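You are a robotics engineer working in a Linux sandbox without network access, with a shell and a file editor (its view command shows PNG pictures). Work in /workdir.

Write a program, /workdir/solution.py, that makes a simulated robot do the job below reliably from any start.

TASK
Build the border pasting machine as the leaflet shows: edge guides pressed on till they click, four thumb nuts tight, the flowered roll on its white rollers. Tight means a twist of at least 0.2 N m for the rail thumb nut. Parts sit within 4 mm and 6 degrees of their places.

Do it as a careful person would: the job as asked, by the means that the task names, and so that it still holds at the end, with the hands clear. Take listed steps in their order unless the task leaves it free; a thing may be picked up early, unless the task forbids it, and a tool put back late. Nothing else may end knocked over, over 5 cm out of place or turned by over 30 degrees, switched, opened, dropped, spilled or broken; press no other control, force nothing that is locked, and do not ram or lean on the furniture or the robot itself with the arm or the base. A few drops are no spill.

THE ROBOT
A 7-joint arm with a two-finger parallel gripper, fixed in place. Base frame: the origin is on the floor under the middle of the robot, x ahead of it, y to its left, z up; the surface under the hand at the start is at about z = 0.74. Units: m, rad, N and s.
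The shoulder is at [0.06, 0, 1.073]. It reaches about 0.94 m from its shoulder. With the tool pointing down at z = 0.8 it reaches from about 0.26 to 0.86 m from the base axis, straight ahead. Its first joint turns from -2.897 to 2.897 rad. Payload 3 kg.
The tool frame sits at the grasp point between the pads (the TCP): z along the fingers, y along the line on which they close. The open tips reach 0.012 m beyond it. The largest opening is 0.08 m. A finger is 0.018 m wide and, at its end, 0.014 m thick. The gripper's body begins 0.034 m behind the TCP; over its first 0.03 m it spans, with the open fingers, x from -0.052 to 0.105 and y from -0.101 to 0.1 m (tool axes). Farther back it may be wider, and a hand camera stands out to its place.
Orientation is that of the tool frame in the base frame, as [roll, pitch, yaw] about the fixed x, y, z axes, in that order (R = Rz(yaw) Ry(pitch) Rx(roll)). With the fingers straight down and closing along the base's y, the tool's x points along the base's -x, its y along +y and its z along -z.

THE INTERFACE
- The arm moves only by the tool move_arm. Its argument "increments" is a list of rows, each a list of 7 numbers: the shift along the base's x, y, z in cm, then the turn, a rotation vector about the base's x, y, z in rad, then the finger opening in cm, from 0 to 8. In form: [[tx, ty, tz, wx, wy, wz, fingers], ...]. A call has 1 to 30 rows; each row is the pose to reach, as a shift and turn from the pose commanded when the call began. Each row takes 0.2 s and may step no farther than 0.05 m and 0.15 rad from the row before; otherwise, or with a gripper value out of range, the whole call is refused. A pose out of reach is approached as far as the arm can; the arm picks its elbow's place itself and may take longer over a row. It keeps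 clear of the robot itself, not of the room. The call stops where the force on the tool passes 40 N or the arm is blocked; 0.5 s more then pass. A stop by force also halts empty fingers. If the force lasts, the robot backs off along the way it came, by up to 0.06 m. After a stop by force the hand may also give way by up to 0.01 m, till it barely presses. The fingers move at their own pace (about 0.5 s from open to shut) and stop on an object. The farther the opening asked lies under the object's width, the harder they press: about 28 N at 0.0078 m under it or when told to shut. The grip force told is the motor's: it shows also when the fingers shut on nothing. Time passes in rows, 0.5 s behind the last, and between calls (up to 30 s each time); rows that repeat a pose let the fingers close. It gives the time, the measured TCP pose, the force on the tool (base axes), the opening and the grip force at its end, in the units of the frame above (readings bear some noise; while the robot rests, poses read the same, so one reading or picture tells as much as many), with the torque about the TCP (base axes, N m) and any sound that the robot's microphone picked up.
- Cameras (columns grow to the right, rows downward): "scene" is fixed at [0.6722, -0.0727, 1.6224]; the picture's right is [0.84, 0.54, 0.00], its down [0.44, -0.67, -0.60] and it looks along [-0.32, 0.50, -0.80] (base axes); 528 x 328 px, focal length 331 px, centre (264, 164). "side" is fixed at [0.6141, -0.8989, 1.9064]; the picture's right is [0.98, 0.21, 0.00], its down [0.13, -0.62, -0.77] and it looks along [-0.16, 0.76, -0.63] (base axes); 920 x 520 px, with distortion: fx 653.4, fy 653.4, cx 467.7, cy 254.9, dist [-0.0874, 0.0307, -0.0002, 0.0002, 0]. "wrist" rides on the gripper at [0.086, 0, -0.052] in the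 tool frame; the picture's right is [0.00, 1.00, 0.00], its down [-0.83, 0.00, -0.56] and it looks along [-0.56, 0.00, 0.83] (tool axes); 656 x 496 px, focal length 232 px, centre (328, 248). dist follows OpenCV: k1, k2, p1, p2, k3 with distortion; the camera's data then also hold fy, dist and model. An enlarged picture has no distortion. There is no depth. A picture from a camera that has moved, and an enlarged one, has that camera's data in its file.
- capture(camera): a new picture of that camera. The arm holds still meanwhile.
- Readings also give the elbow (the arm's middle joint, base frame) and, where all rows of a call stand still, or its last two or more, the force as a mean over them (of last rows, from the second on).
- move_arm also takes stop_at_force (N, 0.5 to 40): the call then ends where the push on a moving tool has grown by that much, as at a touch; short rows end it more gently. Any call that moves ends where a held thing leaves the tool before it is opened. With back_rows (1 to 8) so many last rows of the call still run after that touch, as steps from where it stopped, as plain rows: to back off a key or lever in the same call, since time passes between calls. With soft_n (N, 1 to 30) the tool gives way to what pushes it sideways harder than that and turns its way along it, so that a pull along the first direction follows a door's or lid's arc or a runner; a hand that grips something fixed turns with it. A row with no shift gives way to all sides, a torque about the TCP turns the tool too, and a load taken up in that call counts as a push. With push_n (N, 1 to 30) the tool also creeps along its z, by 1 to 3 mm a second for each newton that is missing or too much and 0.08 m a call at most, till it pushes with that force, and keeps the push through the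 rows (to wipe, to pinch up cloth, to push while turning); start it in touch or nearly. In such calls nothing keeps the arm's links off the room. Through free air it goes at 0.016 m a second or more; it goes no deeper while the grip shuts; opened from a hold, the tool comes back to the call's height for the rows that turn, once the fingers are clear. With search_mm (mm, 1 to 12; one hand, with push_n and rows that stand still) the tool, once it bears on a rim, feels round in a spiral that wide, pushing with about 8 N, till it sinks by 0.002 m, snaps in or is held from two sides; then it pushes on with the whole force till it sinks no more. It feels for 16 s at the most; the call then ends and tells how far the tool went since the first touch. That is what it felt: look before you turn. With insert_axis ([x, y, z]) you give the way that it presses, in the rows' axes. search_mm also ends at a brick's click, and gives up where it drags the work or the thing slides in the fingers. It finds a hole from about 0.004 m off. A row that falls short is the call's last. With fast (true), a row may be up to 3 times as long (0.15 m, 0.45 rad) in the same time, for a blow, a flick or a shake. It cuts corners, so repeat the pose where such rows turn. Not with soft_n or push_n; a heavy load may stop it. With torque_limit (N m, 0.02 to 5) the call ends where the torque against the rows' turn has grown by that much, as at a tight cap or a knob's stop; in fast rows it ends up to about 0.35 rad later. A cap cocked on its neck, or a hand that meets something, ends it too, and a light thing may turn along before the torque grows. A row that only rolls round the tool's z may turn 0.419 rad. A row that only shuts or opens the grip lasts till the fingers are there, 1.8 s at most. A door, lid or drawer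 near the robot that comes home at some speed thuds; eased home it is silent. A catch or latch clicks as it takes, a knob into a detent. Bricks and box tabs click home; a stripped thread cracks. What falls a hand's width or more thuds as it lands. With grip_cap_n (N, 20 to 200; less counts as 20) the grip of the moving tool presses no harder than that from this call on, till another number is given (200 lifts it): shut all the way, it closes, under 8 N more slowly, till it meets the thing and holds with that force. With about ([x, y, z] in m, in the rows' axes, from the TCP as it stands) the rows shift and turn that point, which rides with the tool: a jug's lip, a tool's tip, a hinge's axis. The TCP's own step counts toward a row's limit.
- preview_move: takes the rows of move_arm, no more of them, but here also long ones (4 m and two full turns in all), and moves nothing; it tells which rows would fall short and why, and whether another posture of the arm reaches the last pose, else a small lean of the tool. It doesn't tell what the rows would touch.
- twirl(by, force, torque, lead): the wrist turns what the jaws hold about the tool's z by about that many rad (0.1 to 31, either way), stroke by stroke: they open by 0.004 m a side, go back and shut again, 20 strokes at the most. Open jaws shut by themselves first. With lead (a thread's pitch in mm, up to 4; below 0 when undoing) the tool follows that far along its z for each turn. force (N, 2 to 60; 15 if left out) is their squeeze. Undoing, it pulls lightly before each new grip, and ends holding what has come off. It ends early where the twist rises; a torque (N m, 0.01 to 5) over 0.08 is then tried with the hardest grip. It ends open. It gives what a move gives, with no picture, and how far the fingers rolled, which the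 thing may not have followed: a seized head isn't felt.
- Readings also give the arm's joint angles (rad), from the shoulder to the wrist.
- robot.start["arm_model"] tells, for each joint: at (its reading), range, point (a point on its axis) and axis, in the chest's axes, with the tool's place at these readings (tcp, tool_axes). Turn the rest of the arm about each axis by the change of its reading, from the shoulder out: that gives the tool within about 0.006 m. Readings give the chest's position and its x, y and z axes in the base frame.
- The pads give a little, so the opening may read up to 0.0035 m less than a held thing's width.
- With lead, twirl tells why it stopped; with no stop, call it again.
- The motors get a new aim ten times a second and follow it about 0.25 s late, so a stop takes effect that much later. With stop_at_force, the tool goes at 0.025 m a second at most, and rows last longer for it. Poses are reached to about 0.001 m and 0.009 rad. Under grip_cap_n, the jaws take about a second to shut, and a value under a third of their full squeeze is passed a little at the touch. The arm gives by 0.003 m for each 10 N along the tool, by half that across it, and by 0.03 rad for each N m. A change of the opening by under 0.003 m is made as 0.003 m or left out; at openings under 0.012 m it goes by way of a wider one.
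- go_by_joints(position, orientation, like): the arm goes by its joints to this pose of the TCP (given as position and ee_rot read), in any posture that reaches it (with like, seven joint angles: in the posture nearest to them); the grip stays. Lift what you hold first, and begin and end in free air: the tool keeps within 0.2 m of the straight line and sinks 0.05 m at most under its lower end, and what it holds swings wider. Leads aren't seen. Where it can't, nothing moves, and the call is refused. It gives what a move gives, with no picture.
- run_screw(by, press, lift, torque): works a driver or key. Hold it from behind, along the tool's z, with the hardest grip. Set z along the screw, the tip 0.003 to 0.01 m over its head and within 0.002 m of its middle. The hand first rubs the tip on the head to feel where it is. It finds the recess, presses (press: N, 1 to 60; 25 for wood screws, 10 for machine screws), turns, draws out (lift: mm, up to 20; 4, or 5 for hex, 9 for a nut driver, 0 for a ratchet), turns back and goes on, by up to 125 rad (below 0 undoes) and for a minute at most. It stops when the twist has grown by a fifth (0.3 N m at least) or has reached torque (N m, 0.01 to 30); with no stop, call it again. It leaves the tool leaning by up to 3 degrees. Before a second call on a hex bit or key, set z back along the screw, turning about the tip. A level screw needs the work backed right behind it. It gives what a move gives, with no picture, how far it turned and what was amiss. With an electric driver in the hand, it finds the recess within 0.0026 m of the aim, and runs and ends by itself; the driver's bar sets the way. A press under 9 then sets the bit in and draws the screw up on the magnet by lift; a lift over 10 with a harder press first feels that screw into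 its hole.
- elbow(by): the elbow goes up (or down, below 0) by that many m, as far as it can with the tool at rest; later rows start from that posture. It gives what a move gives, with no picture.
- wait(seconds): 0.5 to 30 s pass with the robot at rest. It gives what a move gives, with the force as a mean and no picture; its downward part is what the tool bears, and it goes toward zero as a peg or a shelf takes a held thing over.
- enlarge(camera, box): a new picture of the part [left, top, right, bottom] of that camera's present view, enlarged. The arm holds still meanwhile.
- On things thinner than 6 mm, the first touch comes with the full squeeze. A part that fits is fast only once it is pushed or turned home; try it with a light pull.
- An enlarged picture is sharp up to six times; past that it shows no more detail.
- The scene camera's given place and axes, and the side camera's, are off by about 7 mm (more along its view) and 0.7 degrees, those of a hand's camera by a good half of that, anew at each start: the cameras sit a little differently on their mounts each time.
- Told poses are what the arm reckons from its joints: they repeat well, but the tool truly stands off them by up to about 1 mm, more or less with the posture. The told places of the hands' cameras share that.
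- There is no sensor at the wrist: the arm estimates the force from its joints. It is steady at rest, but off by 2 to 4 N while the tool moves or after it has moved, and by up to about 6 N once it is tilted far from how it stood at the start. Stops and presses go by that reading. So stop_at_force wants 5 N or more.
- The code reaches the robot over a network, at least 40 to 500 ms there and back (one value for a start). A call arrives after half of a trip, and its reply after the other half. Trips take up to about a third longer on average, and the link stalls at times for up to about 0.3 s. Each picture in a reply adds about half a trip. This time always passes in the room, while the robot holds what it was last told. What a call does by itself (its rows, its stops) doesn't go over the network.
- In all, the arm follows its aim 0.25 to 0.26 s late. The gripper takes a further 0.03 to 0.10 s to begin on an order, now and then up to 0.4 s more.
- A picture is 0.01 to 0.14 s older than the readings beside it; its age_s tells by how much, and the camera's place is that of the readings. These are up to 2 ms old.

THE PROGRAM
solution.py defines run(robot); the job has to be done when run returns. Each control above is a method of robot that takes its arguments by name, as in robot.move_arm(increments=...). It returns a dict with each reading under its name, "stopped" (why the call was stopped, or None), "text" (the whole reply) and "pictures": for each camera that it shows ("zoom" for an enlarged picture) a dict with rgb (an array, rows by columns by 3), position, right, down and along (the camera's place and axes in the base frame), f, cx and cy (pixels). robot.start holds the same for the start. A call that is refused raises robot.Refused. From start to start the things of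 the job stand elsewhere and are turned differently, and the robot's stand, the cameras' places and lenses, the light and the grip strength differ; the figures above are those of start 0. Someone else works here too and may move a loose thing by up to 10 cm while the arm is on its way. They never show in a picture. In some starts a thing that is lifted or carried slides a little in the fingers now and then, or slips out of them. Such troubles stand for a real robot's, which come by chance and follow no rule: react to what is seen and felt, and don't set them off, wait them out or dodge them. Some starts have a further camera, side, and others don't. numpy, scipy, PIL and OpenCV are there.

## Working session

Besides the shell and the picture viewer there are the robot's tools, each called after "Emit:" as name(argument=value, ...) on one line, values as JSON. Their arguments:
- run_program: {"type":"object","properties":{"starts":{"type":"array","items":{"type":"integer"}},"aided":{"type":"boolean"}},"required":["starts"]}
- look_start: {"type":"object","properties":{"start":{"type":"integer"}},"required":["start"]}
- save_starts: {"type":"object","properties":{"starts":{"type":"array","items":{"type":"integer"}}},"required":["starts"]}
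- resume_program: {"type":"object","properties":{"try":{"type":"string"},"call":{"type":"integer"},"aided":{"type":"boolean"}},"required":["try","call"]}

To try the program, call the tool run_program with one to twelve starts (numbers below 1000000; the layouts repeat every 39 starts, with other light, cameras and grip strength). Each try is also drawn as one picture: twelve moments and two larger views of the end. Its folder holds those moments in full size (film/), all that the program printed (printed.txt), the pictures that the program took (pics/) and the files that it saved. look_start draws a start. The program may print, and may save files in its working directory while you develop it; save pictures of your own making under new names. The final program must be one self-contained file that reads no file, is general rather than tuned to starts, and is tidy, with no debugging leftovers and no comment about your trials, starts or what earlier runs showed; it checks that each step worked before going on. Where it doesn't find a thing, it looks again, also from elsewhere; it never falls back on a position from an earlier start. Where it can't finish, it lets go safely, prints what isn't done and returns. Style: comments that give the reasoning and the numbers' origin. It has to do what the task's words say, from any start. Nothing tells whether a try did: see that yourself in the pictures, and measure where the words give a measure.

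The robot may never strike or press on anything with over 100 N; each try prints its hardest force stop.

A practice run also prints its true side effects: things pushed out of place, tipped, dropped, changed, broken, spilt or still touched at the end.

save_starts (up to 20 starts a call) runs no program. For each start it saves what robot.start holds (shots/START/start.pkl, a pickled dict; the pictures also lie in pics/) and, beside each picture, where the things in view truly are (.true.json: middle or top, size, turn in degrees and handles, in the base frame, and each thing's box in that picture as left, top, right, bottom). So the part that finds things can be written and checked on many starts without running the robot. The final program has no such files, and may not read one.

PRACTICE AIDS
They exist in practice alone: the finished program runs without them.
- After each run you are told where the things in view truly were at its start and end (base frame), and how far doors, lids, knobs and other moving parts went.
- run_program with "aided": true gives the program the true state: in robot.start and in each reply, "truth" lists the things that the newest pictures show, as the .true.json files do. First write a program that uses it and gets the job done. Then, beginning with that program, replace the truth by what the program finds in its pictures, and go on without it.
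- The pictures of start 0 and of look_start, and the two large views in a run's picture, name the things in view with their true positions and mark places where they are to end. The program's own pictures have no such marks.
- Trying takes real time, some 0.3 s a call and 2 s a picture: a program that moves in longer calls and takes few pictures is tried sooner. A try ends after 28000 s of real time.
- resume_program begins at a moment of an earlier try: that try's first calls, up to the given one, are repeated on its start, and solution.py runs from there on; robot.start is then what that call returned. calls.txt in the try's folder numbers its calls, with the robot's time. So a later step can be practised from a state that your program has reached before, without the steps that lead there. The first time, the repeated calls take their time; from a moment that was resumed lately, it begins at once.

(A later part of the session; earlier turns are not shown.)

```bash
cd /workdir && ls && wc -l src/*.py
```

```text
a.txt
b.txt
base.py
boards0.npy
body.py
build.py
core.py
dbg.py
dev.py
devplan.py
devrun.py
digest.py
e1.py
e2.py
e3.py
e4.py
he0.npy
offline.py
pics
runs
runview.py
shots
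solution.py
src
src_bak5
src_bak6
src_bak7
src_bak8
start0
sub.py
t_40.py
t_52.py
t_64.py
t_64b.py
t_71.py
t_75.py
t_75b.py
t_a.py
t_ba.py
t_bench.py
t_board.py
t_board2.py
t_cal.py
t_cal2.py
t_cloth.py
t_cmp.py
t_col.py
t_dbg.py
t_det.py
t_fit.py
t_geom.py
t_grip.py
t_grip2.py
t_lim.py
t_mk.py
t_pad.py
t_plan.py
t_reach.py
t_roll.py
t_scene.py
t_sh.py
t_small.py
t_stats.py
t_studs.py
t_top.py
t_truth.py
t_why.py
t_world.py
tools_montage.py
v
x_log.py
x_nut.py
x_run.py
x_survey.py
x_try.py
   100 src/00_head.py
   145 src/10_shapes.py
   127 src/15_kit.py
    37 src/18_colour.py
   185 src/20_vision.py
    74 src/25_search.py
   205 src/28_kinds.py
   172 src/30_arm.py
    91 src/35_camera.py
   156 src/40_bench.py
   237 src/45_stock.py
   261 src/50_plan.py
   224 src/60_handle.py
   278 src/70_job.py
  2292 total
```

```bash
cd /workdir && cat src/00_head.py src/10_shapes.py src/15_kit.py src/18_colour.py
```

```text
"""Builds the border pasting machine in the order of its leaflet.

Lengths are in mm and angles in rad; they are converted where the robot is called.
A pose is a 4 x 4 matrix from a thing's own axes to the base frame.
"""
import contextlib
import functools
import itertools

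import cv2
import numpy as np
from scipy import ndimage
from scipy.optimize import least_squares
from scipy.spatial import ConvexHull
from scipy.spatial.transform import Rotation

X, Y, Z = np.eye(3)
DEG = np.pi / 180
BENCH = 740.0  # the bench's height, as given


class Trouble(Exception):
    """A step didn't work out."""


class Mislaid(Trouble):
    """A part isn't where it was thought to be."""

    def __init__(self, part, what):
        super().__init__(f'the {part.kind.name} {what}')
        self.part = part


# ---------------------------------------------------------------- poses

def unit(v):
    v = np.asarray(v, float)
    return v / np.maximum(np.linalg.norm(v, axis=-1, keepdims=True), 1e-12)


def spin(rotvec):
    return Rotation.from_rotvec(np.asarray(rotvec, float)).as_matrix()


def pose(rot=None, at=(0, 0, 0)):
    out = np.eye(4)
    out[:3, 3] = at
    if rot is not None:
        out[:3, :3] = rot
    return out


def flat(x, y, z, yaw):
    return pose(spin(Z * yaw), (x, y, z))


def inv(t):
    return pose(t[:3, :3].T, -t[:3, :3].T @ t[:3, 3])


def apply(t, points):
    return np.asarray(points, float) @ t[:3, :3].T + t[:3, 3]


def shifted(t, by):
    return pose(t[:3, :3], t[:3, 3] + by)


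def nudged(t, step):
    """The pose after a shift step[:3] and a turn step[3:] about its own origin, in base axes."""
    return pose(spin(step[3:]) @ t[:3, :3], t[:3, 3] + step[:3])


def difference(a, b):
    """The step that takes pose b to pose a."""
    return np.r_[a[:3, 3] - b[:3, 3], Rotation.from_matrix(a[:3, :3] @ b[:3, :3].T).as_rotvec()]


def heading(v):
    return np.arctan2(v[1], v[0])


def toward(yaw):
    return np.array([np.cos(yaw), np.sin(yaw), 0.0])


def wrap(angle):
    return (angle + np.pi) % (2 * np.pi) - np.pi


def angle_between(a, b):
    return np.arccos(np.clip(unit(a) @ unit(b), -1, 1))


def swing(a, b):
    """The shortest turn that takes direction a to direction b."""
    axis = np.cross(a, b)
    if np.linalg.norm(axis) < 1e-9:
        axis = np.cross(a, X if abs(a[0]) < 0.9 else Y)
    return spin(unit(axis) * angle_between(a, b))


# ---------------------------------------------------------------- shapes

class Shape:
    """A rigid thing: the edges that pictures show of it, and convex solids that hide and block."""

    def __init__(self, spacing=2.0, keen=True):
        self.spacing = spacing
        self.keen = keen                  # blunt edges show only as a part of the outline
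        self.edges = np.zeros((0, 4, 3))  # point, tangent and the normals of the two faces
        self.rods = []                    # cylinders, whose outline depends on the eye's place
        self.solids = []                  # corners and face planes
        self.bounds = np.zeros((0, 2, 3))  # the box round each solid

    def solid(self, corners):
        corners = np.asarray(corners, float)
        planes = ConvexHull(corners).equations
        _, first = np.unique(planes.round(3) + 0.0, axis=0, return_index=True)
        self.solids.append((corners, planes[first]))
        self.bounds = np.concatenate([self.bounds, [[corners.min(0), corners.max(0)]]])
        return self

    def block(self, xs, ys, zs):
        return self.solid(list(itertools.product(xs, ys, zs)))

    def stations(self, a, b):
        count = max(1, round(np.linalg.norm(b - a) / self.spacing))
        return a + np.outer((np.arange(count) + 0.5) / count, b - a)

    def add_edges(self, points, tangent, face_a, face_b):
        rows = np.stack(np.broadcast_arrays(points, tangent, face_a, face_b), axis=1)
        self.edges = np.concatenate([self.edges, rows])

    def line(self, a, b, face_a, face_b):
        a, b = np.asarray(a, float), np.asarray(b, float)
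        self.add_edges(self.stations(a, b), unit(b - a), face_a, face_b)

    def prism(self, outline, ends, axes=(X, Y, Z), closed=True):
        """Edges of an anticlockwise outline in the first two axes, drawn out along the third."""
        u, v, w = axes
        ring = np.array([p * u + q * v for p, q in outline])
        count = len(ring)
        steps = np.roll(ring, -1, axis=0) - ring
        normals = unit(np.cross(steps, np.cross(u, v)))
        for i in range(count if closed else count - 1):
            for end, side in zip(ends, (-w, w)):
                self.line(ring[i] + end * w, ring[i] + steps[i] + end * w, normals[i], side)
            if (closed or i) and normals[i] @ normals[i - 1] < 0.8:  # gentler bends show no edge
                self.line(ring[i] + ends[0] * w, ring[i] + ends[1] * w, normals[i - 1], normals[i])
        return self

    def box(self, xs, ys, zs):
        self.prism([(xs[0], ys[0]), (xs[1], ys[0]), (xs[1], ys[1]), (xs[0], ys[1])], zs)
        return self.block(xs, ys, zs)

    @staticmethod
    def spokes(axis, count):
        turns = np.arange(count) * 2 * np.pi / count
        first = np.cross(axis, Y)
        return np.outer(np.cos(turns), first) + np.outer(np.sin(turns), np.cross(axis, first))

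    def circle(self, centre, axis, radius, face_a, face_b):
        """A round edge; its faces' normals are given as (outward, along the axis)."""
        out = self.spokes(axis, max(16, round(2 * np.pi * radius / self.spacing)))
        self.add_edges(centre + radius * out, np.cross(axis, out),
                       face_a[0] * out + face_a[1] * axis, face_b[0] * out + face_b[1] * axis)
        return self

    def mouth(self, centre, facing, radius):
        return self.circle(np.asarray(centre, float), facing, radius, (0, 1), (0, 1))

    def turned(self, profile, axis=Z, at=(0, 0, 0)):
        """A convex body of revolution from its (radius, station) profile."""
        profile, at = np.asarray(profile, float), np.asarray(at, float)
        steps = np.diff(profile, axis=0)
        faces = [(0, -1), *unit(np.c_[steps[:, 1], -steps[:, 0]]), (0, 1)]
        for i, (radius, station) in enumerate(profile):
            self.circle(at + station * axis, axis, radius, faces[i], faces[i + 1])
            if i and radius == profile[i - 1, 0]:
                middles = self.stations(at + profile[i - 1, 1] * axis, at + station * axis)
                self.rods.append((middles, axis, radius))
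        widest = profile[profile[:, 0] == profile[:, 0].max()]
        ends = [(widest[0, 0], (widest[0, 1] + profile[0, 1]) / 2),
                (widest[0, 0], (widest[-1, 1] + profile[-1, 1]) / 2)]
        return self.solid(np.vstack([at + s * axis + r * self.spokes(axis, 16) for r, s in ends]))

    def outline(self, eye):
        """Points, tangents and outward directions (zero within the outline) of the edges that
        face an eye, all in the shape's own axes."""
        points, tangents, face_a, face_b = self.edges.transpose(1, 0, 2)
        front_a = ((eye - points) * face_a).sum(1) > 0
        front_b = ((eye - points) * face_b).sum(1) > 0
        outward = (face_a + face_b) * (front_a != front_b)[:, None]
        found = [np.stack([points, tangents, outward], axis=1)[(front_a != front_b) | (front_a & self.keen)]]
        for middles, axis, radius in self.rods:
            across = eye - middles[0]
            across = across - axis * (across @ axis)
            if np.linalg.norm(across) > 1.2 * radius:
                for sign in (-1, 1):
                    out = spin(sign * axis * np.arccos(radius / np.linalg.norm(across))) @ unit(across)
                    found.append(np.stack(np.broadcast_arrays(middles + radius * out, axis, out), 1))
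        return np.concatenate(found).transpose(1, 0, 2)

    def hides(self, eye, points, grow):
        """Which points lie behind the solids, grown by so much, as seen from the eye."""
        hidden = np.zeros(len(points), bool)
        rays = points - eye
        for _, planes in self.solids:
            room = grow - planes[:, :3] @ eye - planes[:, 3]
            rate = rays @ planes[:, :3].T
            cut = room / np.where(np.abs(rate) < 1e-9, 1e-9, rate)
            enter = np.where(rate < 0, cut, 0).max(1)
            hidden |= enter < np.where(rate < 0, 1, cut).min(1).clip(max=1)
        return hidden

    def distance(self, points, most):
        """How far points lie outside the solids (too little near corners), up to `most`."""
        found, points = np.full(len(points), float(most)), np.ascontiguousarray(points.T)
        low, high = self.bounds[:, 0] - most, self.bounds[:, 1] + most
        near = np.flatnonzero(np.all((points > low.min(0)[:, None]) & (points < high.max(0)[:, None]), axis=0))
        if len(near):
            points = points[:, near]
            for i in np.flatnonzero(np.all((low < points.max(1)) & (high > points.min(1)), axis=1)):
                planes = self.solids[i][1]
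                found[near] = np.minimum(found[near], (planes[:, :3] @ points + planes[:, 3:]).max(0))
        return found

    def skin(self, spacing):
        """Points on the solids' faces, about so far apart, and their corners."""
        points = []
        for corners, _ in self.solids:
            for a, b, c in corners[ConvexHull(corners).simplices]:
                count = int(2 * max(np.linalg.norm([b - a, c - a, c - b], axis=1)) / spacing) + 2
                u, v = np.array(np.triu_indices(count)) / (count - 1)
                points.append(a + np.outer(v - u, b - a) + np.outer(u, c - a))
        points = np.vstack([corners for corners, _ in self.solids] + points)
        return points[np.unique((points / spacing).round(), axis=0, return_index=True)[1]]


def rounded(half_x, half_y, radius):
    """Anticlockwise outline of a rectangle with round corners."""
    return [((half_x - radius) * sx + radius * np.cos(a), (half_y - radius) * sy + radius * np.sin(a))
            for k, (sx, sy) in enumerate([(1, 1), (-1, 1), (-1, -1), (1, -1)])
            for a in (k + np.linspace(0, 1, 5)) * np.pi / 2]


# ---------------------------------------------------------------- the kit
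# All sizes were measured on the parts, in close pictures from several sides.

WALL_IN, WALL_OUT, WALL_TOP, HALF_LENGTH, FLOOR = 65.0, 75.0, 75.0, 128.0, 10.0
SLOTS = [(-88.0, 9.0, 46.0), (-46.0, 9.0, 46.0), (23.5, 9.0, 59.0),  # middle, width, bottom
         (50.0, 9.0, 39.0), (76.0, 5.0, 45.0)]
BAR_X, BAR_TOP, PEG_Y, PEG_TOP = -16.0, 48.0, 53.0, 58.0
STUD_X, STUD_Y, STUD_TOP = 116.0, 70.0, 99.0
RIBS, RIB_TOP, CHAMFER = [(-5.0, -1.0), (105.0, 110.0)], 18.0, 2.0
BOARD_TOP = 8.0


def frame_shape():
    """Origin on the bench under its middle, x toward the trough's end."""
    shape = Shape(3.0)
    comb = [(HALF_LENGTH, FLOOR), (HALF_LENGTH, WALL_TOP)]
    for x, width, bottom in reversed(SLOTS):
        near, far = x + width / 2, x - width / 2
        comb += [(near + CHAMFER, WALL_TOP), (near, WALL_TOP - CHAMFER), (near, bottom),
                 (far, bottom), (far, WALL_TOP - CHAMFER), (far - CHAMFER, WALL_TOP)]
    comb += [(-HALF_LENGTH, WALL_TOP), (-HALF_LENGTH, FLOOR)]
    teeth = [-HALF_LENGTH, *[x + s * w / 2 for x, w, _ in SLOTS for s in (-1, 1)], HALF_LENGTH]
    for side in (-1, 1):
        ys = sorted([side * WALL_IN, side * WALL_OUT])
        shape.prism(comb, ys, (X, Z, Y), closed=False)
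        for a, b in zip(teeth[::2], teeth[1::2]):
            shape.solid([(x, y, z) for y in ys for x, z in [
                (a, FLOOR), (b, FLOOR), (a, WALL_TOP - CHAMFER), (b, WALL_TOP - CHAMFER),
                (a + CHAMFER, WALL_TOP), (b - CHAMFER, WALL_TOP)]])
        for x, width, bottom in SLOTS:
            shape.block((x - width / 2 - 1, x + width / 2 + 1), ys, (FLOOR, bottom))
        shape.turned([(3, BAR_TOP), (3, PEG_TOP - 0.7), (2.3, PEG_TOP)], Z, (BAR_X, side * PEG_Y, 0))
        for end in (-1, 1):
            shape.turned([(3, WALL_TOP), (3, STUD_TOP - 1.2), (2, STUD_TOP)], Z,
                         (end * STUD_X, side * STUD_Y, 0))
    inside = (-WALL_IN, WALL_IN)
    shape.block((-HALF_LENGTH, HALF_LENGTH), (-80, 80), (0, FLOOR))
    shape.block((BAR_X - 10, BAR_X + 10), inside, (BAR_TOP - 8, BAR_TOP))
    for side in (-1, 1):
        for x, z in ((BAR_X + 10 * side, BAR_TOP), (HALF_LENGTH * side, FLOOR)):
            shape.line((x, -WALL_IN, z), (x, WALL_IN, z), Z, X * side)
    for xs in RIBS:
        shape.block(xs, inside, (FLOOR, RIB_TOP))
    return shape


def barrel(radius, half, chamfer=1.0):
    return [(radius - chamfer, -half), (radius, chamfer - half),
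            (radius, half - chamfer), (radius - chamfer, half)]


def roller_shape(radius, half, collar=None):
    shape = Shape(1.5).turned(barrel(radius, half), X).turned(barrel(4, 76, 0.7), X)
    return shape.turned(barrel(6, collar), X) if collar else shape


def roll_shape():
    shape = Shape().turned([(25, -45), (25, 45)], X)
    for x in (-42.3, -35.8, 35.8, 42.3):  # the edges of its dark bands
        shape.circle(x * X, X, 25, (1, 0), (1, 0))
    return shape.mouth(45 * X, X, 8.9).mouth(-45 * X, -X, 8.9)


def wiper_shape():
    shape = Shape(1.5).box((-76.3, 76.3), (-1.9, 1.9), (-13, 13))
    return shape.box((76.3, 79.3), (-5, 5), (-13, 13)).box((-79.3, -76.3), (-5, 5), (-13, 13))


def rail_shape():
    shape = Shape(1.0).box((-HALF_LENGTH, HALF_LENGTH), (-8, 8), (-4, 4))
    for x, up in itertools.product((-STUD_X, STUD_X), (-1, 1)):
        shape.mouth((x, 0, 4 * up), Z * up, 4.0)
    return shape


def trough_shape():
    """x along its long side, z toward its open top. Only its rim shows well, and that, being
    bevelled, a little small."""
    shape = Shape(keen=False)
    for ring, side in [(rounded(62.6, 50.6, 7.4), -1), (rounded(59.95, 47.95, 4.75), 1)]:
        ring = np.c_[ring, np.full(len(ring), 12.35)]
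        for a, b in zip(ring, np.roll(ring, -1, axis=0)):
            shape.line(a, b, Z, side * unit(np.cross(Z, b - a)))
    shape.block((-60, 60), (-48, 48), (-12.5, -9.5))
    for side in (-1, 1):
        shape.block((-57, 57), (48 * side, 51 * side), (-12.5, 12.5))
        shape.block((60 * side, 63 * side), (-45, 45), (-12.5, 12.5))
    return shape


def guide_shape():
    """z from the end with the hole to the shut, chamfered end; a groove runs round it."""
    shape = Shape(0.6).turned([(7.5, -14), (7.5, -3)])
    return shape.turned([(5.5, -3), (7.5, -1), (7.5, 12), (5.5, 14)]).mouth(-14 * Z, -Z, 3.4)


def nut_shape():
    """z from the hub, which goes down, to the top of the fluted head."""
    shape = Shape(0.6).turned([(7.7, -7), (7.7, -3)]).turned([(12.75, -3), (12.75, 7)])
    return shape.mouth(7 * Z, Z, 3.3).mouth(-7 * Z, -Z, 3.3)


def board_shape(rests):
    """A parts board with its rests: (x, y, half width, half length, top)."""
    shape = Shape(1.5, keen=False).box((-130, 130), (-140, 140), (0, BOARD_TOP))
    for x, y, half_x, half_y, top in rests:
        shape.block((x - half_x, x + half_x), (y - half_y, y + half_y), (0, top))
    return shape


def leaflet_shape():
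    """A sheet that leans back along y, on a prop."""
    shape, corners = Shape(4.0), np.array([(-210, -96.5, 0), (210, -96.5, 0), (210, 96.5, 265), (-210, 96.5, 265)])
    face = unit(np.cross(X, corners[2] - corners[1]))
    for a, b in zip(corners, np.roll(corners, -1, axis=0)):
        shape.line(a, b, face, 0.01 * unit(np.cross(b - a, face)) - face)
    return shape.solid([*corners, (-210, 96.5, 0), (210, 96.5, 0)])


FRAME, LEAFLET = frame_shape(), leaflet_shape()
CRADLES = [(-99, 40), (-40.5, 28), (7, 26), (53.5, 26), (101.5, 22)]  # x and top; y is -56 +- 70
ROLLER_BOARD = board_shape([(x, y, 11.5, 5.5, top) for x, top in CRADLES for y in (-126, 14)]
                           + [(-60, 89, 22, 40, 16), (31, 65, 3, 3, 18), (89, 65, 3, 3, 18)])
RAIL_BOARD = board_shape([(x, -45, 5, 38, 16) for x in (-78, 78)])
BENCH_SLAB = Shape().block((-2000, 2000), (-2000, 2000), (0, BENCH))


# ---------------------------------------------------------------- colours

BENCH_RGB = np.array([112.0, 128.0, 122.0])  # the bench's paint; pictures are balanced to it


def ramp(value, none, full):
    return np.clip((value - none) / (full - none), 0, 1)


def colour_likeness(rgb, colour):
    """How much each pixel looks like a colour (0..1). Ratios to green don't depend on the light;
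    each ramp runs from a value of the surroundings to one of the thing itself."""
    r, g, b = (rgb[..., i] + 4 for i in range(3))  # the 4 keeps dark grain out of the ratios
    red, blue = r / g, b / g
    warm = ramp(red, 1.0, 1.08) * ramp(red, 1.75, 1.5)
    if colour == 'green':
        return ramp(red, 0.8, 0.68) * ramp(blue, 0.97, 0.9)
    if colour == 'red':
        return ramp(red, 1.7, 2.2) * ramp(blue, 1.2, 1.0)
    if colour == 'blue':
        return ramp(blue, 1.15, 1.4) * ramp(red, 0.95, 0.78)
    if colour == 'yellow':
        return warm * ramp(blue, 0.56, 0.4)
    if colour == 'brass':
        return warm * ramp(blue, 0.62, 0.45)
    if colour == 'tan':
        return warm * ramp(blue, 0.85, 0.78)
    if colour == 'black':
        return ramp(g, 85, 60) * ramp(blue, 0.75, 0.9) * ramp(red, 0.65, 0.8) * ramp(red, 1.2, 1.05)
    if colour == 'bench':
        off = np.abs(np.array([red, blue]).T - BENCH_RGB[::2] / BENCH_RGB[1]).T
        return np.float32(ramp(off.max(0), 0.065, 0.04) * ramp(g, 60, 80))
    if colour == 'cloth':
        return ramp(g, 135, 155) * ramp(red, 0.92, 0.96) * ramp(blue, 0.8, 0.88)
    return ramp(g, 90, 130) * ramp(red, 0.89, 0.95) * ramp(red, 1.15, 1.08) * ramp(blue, 0.74, 0.82)
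```

```bash
cd /workdir && cat src/20_vision.py src/25_search.py
```

```text
# ---------------------------------------------------------------- pictures

class View:
    """A picture with its camera's pose (x right, y down, z along the view)."""

    def __init__(self, picture, balance=(1, 1, 1)):
        axes = np.column_stack([picture['right'], picture['down'], picture['along']])
        self.told = pose(Rotation.from_matrix(axes).as_matrix(), np.asarray(picture['position']) * 1000)
        self.camera = self.told
        self.f, self.centre = picture['f'], np.array([picture['cx'], picture['cy']])
        self.rgb = cv2.GaussianBlur(picture['rgb'].astype(np.float32), (0, 0), 0.8)
        self.size = np.array(self.rgb.shape[1::-1])
        self.screens = []  # (shape, pose) of the hand, which hides what lies behind it
        self.tint(balance)

    def tint(self, gain):
        """Balance the colours, and undo the camera's own exposure where it shows enough bench."""
        self.rgb *= np.float32(gain)
        rgb = self.rgb[::4, ::4] + 1
        bench = np.all(np.abs(rgb / rgb[..., 1:2] - BENCH_RGB / BENCH_RGB[1]) < 0.05, axis=2)
        if bench.mean() > 0.1:
            self.rgb *= np.float32(np.clip(BENCH_RGB[1] / np.median(rgb[bench][:, 1]), 0.75, 1.4))
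        self.maps = {}

    @property
    def eye(self):
        return self.camera[:3, 3]

    def depth(self, points):
        return (points - self.eye) @ self.camera[:3, 2]

    def project(self, points):
        local = apply(inv(self.camera), points)
        return self.centre + self.f * local[..., :2] / np.maximum(local[..., 2:], 1.0)

    def shows(self, points, border=0):
        pixels = self.project(points)
        return np.all((pixels > border) & (pixels < self.size - border), axis=-1)

    def ray(self, pixels):
        pixels = (np.asarray(pixels, float) - self.centre) / self.f
        return unit(np.concatenate([pixels, np.ones_like(pixels[..., :1])], -1) @ self.camera[:3, :3].T)

    def at_height(self, pixels, z):
        rays = self.ray(pixels)
        return self.eye + rays * (z - self.eye[2]) / np.minimum(rays[..., 2:], -1e-3)

    @staticmethod
    def sample(image, pixels, outside=0):
        grid = (pixels - 0.5).astype(np.float32)  # a pixel's middle lies at its index plus a half
        return cv2.remap(image, grid[..., 0], grid[..., 1], cv2.INTER_LINEAR,
                         borderValue=(outside,) * 3)

    def likeness(self, colour):
        if colour not in self.maps:
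            self.maps[colour] = colour_likeness(self.rgb, colour)
        return self.maps[colour]

    def uncovered(self, others=()):
        """For each pixel, whether it shows the bench's level past the hand and these things."""
        if others or 'uncovered' not in self.maps:
            pixels = np.dstack(np.meshgrid(*(np.arange(2, side, 4) for side in self.size)))
            points = self.at_height(pixels, BENCH + 14).reshape(-1, 3)
            hidden = self.ray(pixels)[..., 2].ravel() > -0.3  # too shallow to tell a place
            for shape, where in [*self.screens, *others]:
                hidden |= shape.hides(apply(inv(where), self.eye), apply(inv(where), points),
                                      9.0 if shape is LEAFLET else 1.5)  # its place is known least well
            self.maps['uncovered'] = cv2.resize(np.float32(~hidden).reshape(pixels.shape[:2]), tuple(self.size))
        return self.maps['uncovered']


class Edges:
    """The edges of a posed shape in one view, with the picture's contrast across each of them."""

    STEPS = np.arange(-14, 15)

    def __init__(self, view, shape, colour, where, reach, others):
        eye = apply(inv(where), view.eye)
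        points, tangents, outward = shape.outline(eye)
        world = apply(where, points)
        pixels = view.project(world)
        along = (view.project(apply(where, points + 0.1 * tangents)) - pixels) * 10
        # One sample in every five pixels: closer ones tell nothing new.
        walked = np.cumsum(np.minimum(np.linalg.norm(along, axis=1) * shape.spacing / 5, 1))
        keep = np.flatnonzero((np.diff(walked // 1, prepend=-1) > 0) & view.shows(world, 4))
        keep = keep[~shape.hides(eye, points[keep], -0.2)]
        for other, its_pose in [*view.screens, *others]:
            back = inv(its_pose)
            keep = keep[~other.hides(apply(back, view.eye), apply(back, world[keep]), 0.3)]
        self.count = len(keep)
        if not self.count:
            return
        self.world, pixels, along = world[keep], pixels[keep], unit(along[keep])
        self.samples = np.stack([points, tangents, outward])[:, keep]
        across = along[:, ::-1] * (1, -1)
        # Pixels moved across the edge for each mm that the point moves along the base axes.
        pull = np.stack([((view.project(self.world + 0.1 * axis) - pixels) * across).sum(1) * 10
                         for axis in (X, Y, Z)], axis=1)
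        side = (pull @ where[:3, :3] * outward[keep]).sum(1)
        flip = np.where(side < 0, -1, 1)[:, None]
        across, self.pull = across * flip, pull * flip
        self.rim = np.abs(side) > 1e-6
        self.scale = np.linalg.norm(self.pull, axis=1)
        self.pixels, self.across = pixels, across
        self.stride = np.maximum(self.scale * reach / 12, 0.5)
        offsets = self.stride[:, None] * self.STEPS
        track = pixels[:, None] + offsets[..., None] * across[:, None]
        track = np.clip(track, 2.5, view.size - 2.5)
        profile = sum(view.sample(view.rgb, track + k * along[:, None]) for k in (-1.5, 0, 1.5)) / 3
        self.contrast = np.linalg.norm(np.gradient(profile, axis=1), axis=2)
        self.contrast /= np.minimum(self.stride, 1.5)[:, None]
        self.strength = self.contrast ** 2 / (1 + self.contrast / 12)  # keen edges mustn't outshout
        # An outline has the thing's colour on its inner side, and seldom on its outer side.
        gap = (np.maximum(self.stride, 3)[:, None] * across)[:, None]
        self.inner, outer = (view.sample(view.likeness(colour), track + k * gap) for k in (-1, 1))
        self.strength *= np.where(self.rim[:, None], (0.1 + self.inner) * (1.3 - outer), 0.6)

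    def match(self, moved, spread):
        """Offsets (px) and weights of the edges near where the samples now lie."""
        offsets = self.stride[:, None] * self.STEPS
        width = np.maximum(spread * self.scale, 1.2)
        near = np.exp(-0.5 * ((offsets - moved[:, None]) / width[:, None]) ** 2)
        peak = self.strength >= ndimage.maximum_filter1d(self.strength, 3, axis=1)
        best = np.clip((self.strength * peak * near).argmax(1), 1, len(self.STEPS) - 2)
        rows = np.arange(self.count)
        left, top, right = (self.contrast[rows, best + k] for k in (-1, 0, 1))
        vertex = np.clip(0.5 * (right - left) / np.maximum(2 * top - left - right, 1e-3), -1, 1)
        found = (self.strength * peak * near)[rows, best]
        return offsets[rows, best] + vertex * self.stride, found / (found + 4), width


class Imprint(Shape):
    """The clear edges of a posed shape, just where one picture shows them. Later pictures from
    the same side are compared with it, free of the errors of the model and of the camera's mount."""

    def __init__(self, view, shape, colour, where):
        super().__init__(spacing=np.inf)  # its samples are thinned out already
        edges = Edges(view, shape, colour, where, 1.0, ())
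        offset, weight, width = edges.match(np.zeros(edges.count), 0.35)
        edges.samples[0] += edges.pull @ where[:3, :3] * (offset / edges.scale ** 2)[:, None]
        self.samples = edges.samples[:, (weight > 0.6) & (np.abs(offset) < width)]

    def outline(self, eye):
        return self.samples


def fit(shape, colour, where, views, reach=4.0, shift=30.0, turn=1.0, others=(), prior=None,
        axes=np.eye(3), slack=0.7):
    """The pose at which the shape's edges lie on the pictures' edges, and how well they do (0..1).

    The search narrows from `reach` mm. `shift` and `turn` tell how far, along and about the
    `axes`, the pose is believed to lie from `prior` (from `where` if there is none). Each view
    may be off by `slack` on its own, as the arm truly stands off its told poses."""
    prior = where if prior is None else prior
    both = np.kron(np.eye(2), axes)
    belief = np.eye(6 + 3 * len(views)) / slack ** 2
    belief[:6, :6] = both / np.r_[np.ones(3) * shift, np.ones(3) * turn] ** 2 @ both.T
    offs = np.zeros((len(views), 3))
    for span in [reach * k for k in (1, 0.7, 0.45, 0.25) if reach * k > 1] + [1.0, 0.6]:
        seen = []
        for view, off, own in zip(views, offs, np.eye(len(views))):
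            edges = Edges(view, shape, colour, shifted(where, off), span, others)
            if edges.count:
                seen.append((edges, np.c_[edges.pull, np.cross(edges.world - where[:3, 3], edges.pull),
                                          np.kron(own, edges.pull)]))
        if not seen:
            return where, 0.0
        step, stray = np.zeros(len(belief)), np.r_[difference(where, prior), offs.ravel()]
        for spread in span * np.array([0.7, 0.5, 0.35, 0.25]):
            normal, push = belief.copy(), -belief @ stray
            for edges, slope in seen:
                offset, weight, width = edges.match(slope @ step, spread)
                weight = weight / (width ** 2 + (offset - slope @ step) ** 2)
                normal += slope.T @ (slope * weight[:, None])
                push += slope.T @ (offset * weight)
            step = np.linalg.solve(normal, push)
        where, offs = nudged(where, step[:6]), offs + step[6:].reshape(-1, 3)
    hits = []
    for edges, slope in seen:
        offset, weight, width = edges.match(slope @ step, 0.35)
        hits.append(weight * (np.abs(offset - slope @ step) < width))
    hits = np.concatenate(hits)
    return where, float(hits.sum() / (len(hits) + 10))  # a few samples alone prove little


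# ---------------------------------------------------------------- searching by colour

def patch(xs, ys, z, spacing=4.0):
    """Points that fill a level rectangle."""
    axes = [np.linspace(a, b, int((b - a) / spacing) + 1) for a, b in (xs, ys)]
    return np.array([(x, y, z) for x, y in itertools.product(*axes)])


def border(half_x, half_y, z):
    return np.vstack([patch((-half_x, half_x), (y, y), z) for y in (-half_y, half_y)]
                     + [patch((x, x), (-half_y, half_y), z) for x in (-half_x, half_x)])


class Pattern:
    """Points (x, y, height over the bench) at which a thing shows its colour, and points round it
    at which it doesn't. It looks the same again after a turn by `period`."""

    def __init__(self, colour, inside, outside, period=np.pi, cell=2.0):
        self.colour, self.period, self.cell = colour, period, cell
        self.points = np.vstack([inside, outside])
        self.weights = np.r_[np.full(len(inside), 1 / len(inside)), np.full(len(outside), -1 / len(outside))]

    def search(self, views, area, half, least):
        """(score, pose on the bench) of the places that match, the best first. The area is a
        rectangle with these half sides round a pose."""
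        reach = np.linalg.norm(self.points[:, :2], axis=1).max()
        rim = int(reach / self.cell) + 2
        grid = level_grid(area, np.array(half) + rim * self.cell, self.cell)
        layers = {z: mosaic(views, self.colour, grid, BENCH + z) for z in np.unique(self.points[:, 2])}
        best, best_yaw = np.full(grid.shape[:2], -1.0), np.zeros(grid.shape[:2])
        turns = int(self.period / min(0.4, 2.5 * self.cell / reach)) + 1
        for yaw in np.arange(turns) * self.period / turns:
            cells = (self.points @ spin(Z * yaw).T / self.cell).round().astype(int) + rim
            score = 0
            for z, layer in layers.items():
                kernel, level = np.zeros((2 * rim + 1,) * 2, np.float32), self.points[:, 2] == z
                np.add.at(kernel, (cells[level, 1], cells[level, 0]), self.weights[level])
                score = score + cv2.filter2D(layer, -1, kernel)
            best_yaw[score > best] = yaw + heading(area[:3, 0])
            best = np.maximum(best, score)
        inner = np.s_[rim:-rim, rim:-rim]
        best, best_yaw, grid = best[inner], best_yaw[inner], grid[inner]
        peaks = np.argwhere((best > least) & (best == ndimage.maximum_filter(best, 9)))
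        found = [(best[i, j], flat(*grid[i, j], BENCH, best_yaw[i, j])) for i, j in peaks]
        return sorted(found, key=lambda sighting: -sighting[0])


def level_grid(area, half, cell):
    steps = np.dstack(np.meshgrid(*(np.arange(-side, side + cell, cell) for side in half)))
    return area[:2, 3] + steps @ spin(Z * heading(area[:3, 0]))[:2, :2].T


def mosaic(views, colour, grid, z):
    """A colour's likeness on a level grid: the mean of the views that show each point, in which
    near and steep ones count most."""
    points = np.dstack([grid, np.full(grid.shape[:2], z)])
    total, weights = np.zeros(grid.shape[:2]), 1e-4
    for view in views:
        pixels = view.project(points)
        weight = view.sample(view.uncovered(), pixels) * (400 / np.linalg.norm(points - view.eye, axis=2)) ** 3
        total, weights = total + weight * view.sample(view.likeness(colour), pixels), weights + weight
    return (total / weights).astype(np.float32)


FRAME_PATTERN = Pattern(
    'green', np.vstack([patch((-120, 120), (-70, 70), 10, 20), *(patch((-122, 122), (y, y), 68) for y in (-70, 70))]),
    np.vstack([border(145, 97, 0), border(145, 97, 68)]), cell=5.0)
LEAFLET_PATTERN = Pattern(
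    'white', np.vstack([patch((-200, 200), (y, y), z) for y, z in [(-88, 12), (-38, 80), (13, 150)]]),
    np.vstack([patch((-200, 200), (-112, -112), 0),
               *([(x, y, z)] * 15 for x in (-225, 225) for y, z in [(-88, 12), (-38, 80), (13, 150)])]),
    period=2 * np.pi, cell=6.0)
```

```bash
cd /workdir && cat src/60_handle.py
```

```text
# ---------------------------------------------------------------- taking and setting down

TOUCH = 7.0  # N; the force reading itself wanders by up to 4 N while the arm moves
SLIDES = [pose(spin(Y * turn * DEG), (x, 0, z))  # ways in which a thing can slide between flat pads
          for z, x, turn in [*itertools.product((0, 5, 10), (0, -6, 6), (0,)),
                             *itertools.product((0, 6), (0,), (-6, 6, -14, 14, -25, 25))]]


def box_round(shape, where, margin):
    low, high = shape.bounds[:, 0].min(0), shape.bounds[:, 1].max(0)
    return apply(where, corners_round((low + high) / 2, (high - low) / 2 + margin))


class Hands(Planner):
    """Carries out moves. What it is about to touch, it first measures with the hand turned as it
    will be at the touch: the arm's own errors are then the same in both, and cancel."""

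    def come_over(self, above, check):
        """Go to the pose that `above` gives, by way of one that has the camera over the fingers'
        aim, and `check` at each. The two pictures' rays meet at 35 degrees, which tells the depth."""
        views = []
        for aside, back in [(65, 35), (65, 70), (60, 110), (30, 60), (0, 40)]:
            over = above() @ pose(None, (-aside, 0, -back))
            if self.clear(over, self.things(), 13) and self.reachable(over):
                self.travel(over)
                check(views)
                break
        self.travel(above())
        check(views)

    def check_part(self, part, views):
        """Add a picture of a loose part to the views, and measure it and its board in them."""
        kind = part.kind
        views.append(self.picture(box_round(kind.shape, part.pose, 18)))
        others = around(part.pose[:3, 3], 200, self.things(part)[1:])
        turn = 0.002 if kind.axis is Z and angle_between(part.pose[:3, 2], Z) < DEG else 0.03  # upright is upright
        where, quality = fit(kind.shape, kind.colour, part.pose, views, 5, shift=2, turn=turn, others=others, slack=0.15)
        if quality < SEEN - 0.1 * (len(views) == 1):  # in the first picture it lies in the hand's shadow
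            raise Mislaid(part, 'is not where it was')
        if len(views) > 1:  # one picture alone can mislead
            part.pose = kind.righted(where)
            for board, lying in around(where[:3, 3], 40, self.boards.items()):
                self.fit_board(board, [lying], views, slack=0.15, **NUDGED)

    def check_frame(self, views):
        """Add a picture of the frame to the views, and measure it in them."""
        was = self.frame
        views.append(self.picture(box_round(FRAME, was, 6)))
        if not self.fit_frame(views):
            self.find_frame_again()
            raise Trouble('the frame is not where it was')
        if len(views) == 1:
            self.frame = was

    def find_frame_again(self):
        self.follow_frame([view for view in [self.overview(*self.frame[:2, 3])] if view])

    def fit_frame(self, views, slack=0.15):
        others = [(part.kind.shape, self.place_of(part)) for part in self.parts if part is not self.load]
        where, quality = fit(FRAME, 'green', standing(self.frame), views, 6,
                             others=around(self.frame[:3, 3], 250, others), slack=slack, **NUDGED)
        if quality > FRAME_SEEN:
            self.frame = where
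        return quality > FRAME_SEEN

    def holding(self):
        """Whether the fingers are as far apart as their load is wide. The pads give by up to 3.5,
        and on nothing they shut to 0."""
        width = self.load.held.width
        return max(1.2, width - 4.5) < self.arm.width < width + 2.5

    def load_view(self):
        view = self.camera.picture(box_round(self.load.kind.shape, self.place_of(self.load), 14))
        if not self.holding():
            raise Mislaid(self.load, 'has slipped out of the fingers')
        return view

    def fit_load(self, shape, view, slides, shift, turn):
        """The load's pose and the fit's quality, for the likeliest of these slides in the fingers."""
        kind, tool, was = self.load.kind, self.arm.tool, self.place_of(self.load)

        def merit(found):  # of two that fit alike, the lesser slide is the likelier
            slid = difference(found[0], was)
            return found[1] - 0.005 * np.linalg.norm(slid[:3]) - 0.002 * np.linalg.norm(slid[3:]) / DEG

        where, quality = max((fit(shape, kind.colour, tool @ slide @ inv(tool) @ was, [view], 3, shift=shift,
                                  turn=(0.02, turn, 0.02), axes=tool[:3, :3], slack=0.01) for slide in slides), key=merit)
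        if kind.axis is not None:  # a spin about its own axis can't be seen and doesn't matter
            where = pose(swing(was[:3, :3] @ kind.axis, where[:3, :3] @ kind.axis) @ was[:3, :3], where[:3, 3])
        return where, quality

    def learn_grip(self):
        """Keep the look of the load as it sits in the fingers, before it is lifted."""
        kind, grip, view = self.load.kind, self.load.held, self.load_view()
        slides = SLIDES[:3 if kind is RAIL else 1]  # only its holes tell where along it the fingers are
        where, quality = self.fit_load(kind.shape, view, slides, (1, 0.3, 1), 0.02)
        if quality > WELL_SEEN:
            grip.tool, grip.imprint = inv(where) @ self.arm.tool, Imprint(view, kind.shape, kind.colour, where)

    def check_grip(self):
        """Measure how the load sits in the hand, where it may have slid."""
        kind, grip, view = self.load.kind, self.load.held, self.load_view()
        for shape, least in [(grip.imprint, SEEN + 0.1), (kind.shape, SEEN)][grip.imprint is None:]:
            where, quality = self.fit_load(shape, view, SLIDES, (2, 0.3, 2), 0.05)
            if apply(where, grip.tool[:3, 3])[2] > self.arm.tool[2, 3] + 1:  # nothing slides upward
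                where, quality = self.fit_load(shape, view, SLIDES[:1], (2, 0.3, 0.05), 0.05)
            if quality > least:
                grip.tool = inv(where) @ self.arm.tool
                return
        if not grip.given_up:
            raise Mislaid(self.load, 'is not seen in the hand')

    def feel_to(self, tool, stride=1.5):
        """Go straight to a pose so slowly that a touch stops the arm within 2 mm, despite its lag.
        Gives how far it stopped short."""
        way = unit(tool[:3, 3] - self.arm.aim[:3, 3])
        self.arm.follow([tool, tool], stride=stride, stop_at_force=TOUCH)
        return (tool[:3, 3] - self.arm.tool[:3, 3]) @ way

    def reach_in(self, tool):
        """Bring the open fingers down to a pose. Tells whether they got there."""
        arm = self.arm
        arm.follow([tool @ pose(None, (2 - HOVER) * Z)] * 2)
        if self.feel_to(tool, 2) > 2.5:
            return False
        if arm.stopped:
            arm.follow([shifted(arm.tool, 0.6 * Z)] * 2)  # so that the tips don't drag as they close
        return True

    def reach_for(self, part, move):
        """Bring the fingers to a loose part as it now lies. Gives the pose that they aimed at."""
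        def aim():
            if move.grip is None:  # a push keeps its height and its way
                return shifted(move.pick.tool, (part.pose - planned)[:3, 3] * (1, 1, 0))
            return part.pose @ inv(planned) @ move.pick.tool

        arm, planned = self.arm, part.pose
        arm.opening = move.pick.opening
        self.come_over(lambda: aim() @ pose(None, -HOVER * Z), lambda views: self.check_part(part, views))
        tool = aim()
        if room(tool, arm.opening, self.things(part), 0) < -1 - self.daring:
            raise Trouble(f'the {part.kind.name} lies otherwise than was planned for')
        if not self.reach_in(tool):
            self.failed += (tool,)
            raise Mislaid(part, 'could not be reached by the fingers')
        return tool

    def shove(self, part, move):
        """Push a part along, slowly enough for it not to roll away, and see where it has got to."""
        tool = self.reach_for(part, move)
        self.failed += (tool,)  # should the part stay, another push is tried
        self.feel_to(shifted(tool, (move.put.tool - move.pick.tool)[:3, 3]), 2)
        part.pose = shifted(part.pose, (self.arm.tool - tool)[:3, 3] * (1, 1, 0))
        self.back_off()
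        self.find_again(part)

    def catch(self, part, move):
        """Let go of a part that has been laid on its side, and take it for the next move. It would
        roll off by some 5 mm a second, so the fingers stay down and turn across it at once."""
        arm, way, pick = self.arm, self.turn_about(part, move), move.onward.pick
        self.let_go(WIDE if way else move.put.opening, [*way[::4], way[-1]] if way else [])
        if not way or arm.stopped:
            raise Mislaid(part, 'could not be taken anew')
        arm.set_opening(pick.opening)
        if not arm.follow([pick.tool] * 2, stride=3):
            raise Mislaid(part, 'could not be reached by the fingers')
        self.grasp(part, move.onward, pick.tool)

    def grasp(self, part, move, tool):
        """Close the fingers, which have come to about this pose, on a part."""
        arm = self.arm
        part.held, self.load = Grip(move.grip.tool @ inv(tool) @ arm.tool, move.grip.width, 0), part
        arm.set_opening(move.grip.width - 9)  # the full squeeze comes at 7.8 under the width
        if not self.holding():
            self.failed += (tool,)
            self.let_go(move.pick.opening)
            raise Mislaid(part, 'did not come between the fingers')
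        self.learn_grip()

    def lift(self):
        """Raise the load straight up till it is clear of everything."""
        arm, part, things, start = self.arm, self.load, self.things(), self.arm.aim
        rises = [shifted(start, rise * Z) for rise in range(5, 120, 5)]
        above = next((tool for tool in rises if self.clear(tool, things, 6)), rises[-1])
        if not arm.follow([above, above], stride=8) and self.holding():  # it is caught on something
            self.feel_to(start)
            self.let_go(arm.width + 8)
            raise Mislaid(part, 'could not be lifted')

    def bring_over(self, part, move):
        """Carry the load to just over its place. Gives the pose that it is to take there."""
        arm, things = self.arm, self.things()
        self.lift()
        self.check_grip()
        goal = move.place @ move.stance
        rise = next(rise for rise in range(10, 200, 2) if gaps(apply(goal, part.kind.skin) + rise * Z, things, 8).min() >= 8)
        if move.halt is None or move.halt.places:
            in_frame = inv(self.frame) @ goal
            self.come_over(lambda: shifted(self.frame @ in_frame @ part.held.tool, rise * Z), self.check_frame)
            goal = self.frame @ in_frame
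        else:
            self.travel(shifted(goal @ part.held.tool, rise * Z))
        self.check_grip()
        tool = goal @ part.held.tool
        if room(tool, move.put.opening, self.things(), 0) < -1 - self.daring or arm.posture(tool) is None:
            self.failed += (tool,)
            raise Trouble(f'the {part.kind.name} cannot be set down as it now sits in the fingers')
        arm.follow([shifted(tool, (rise - 2) * Z)] * 2)
        return goal

    def let_go(self, opening, way=()):
        """Open the fingers and, where a way is given, go along it at once."""
        arm, part = self.arm, self.load
        part.pose, part.held, self.load = self.place_of(part), None, None
        if way:
            arm.opening = opening
            arm.follow([arm.aim, arm.aim, *way], turn=0.42, fast=True)
        else:
            arm.set_opening(opening)

    def back_off(self):
        self.arm.follow([self.arm.aim @ pose(None, -HOVER * Z)] * 2, stride=8)
```

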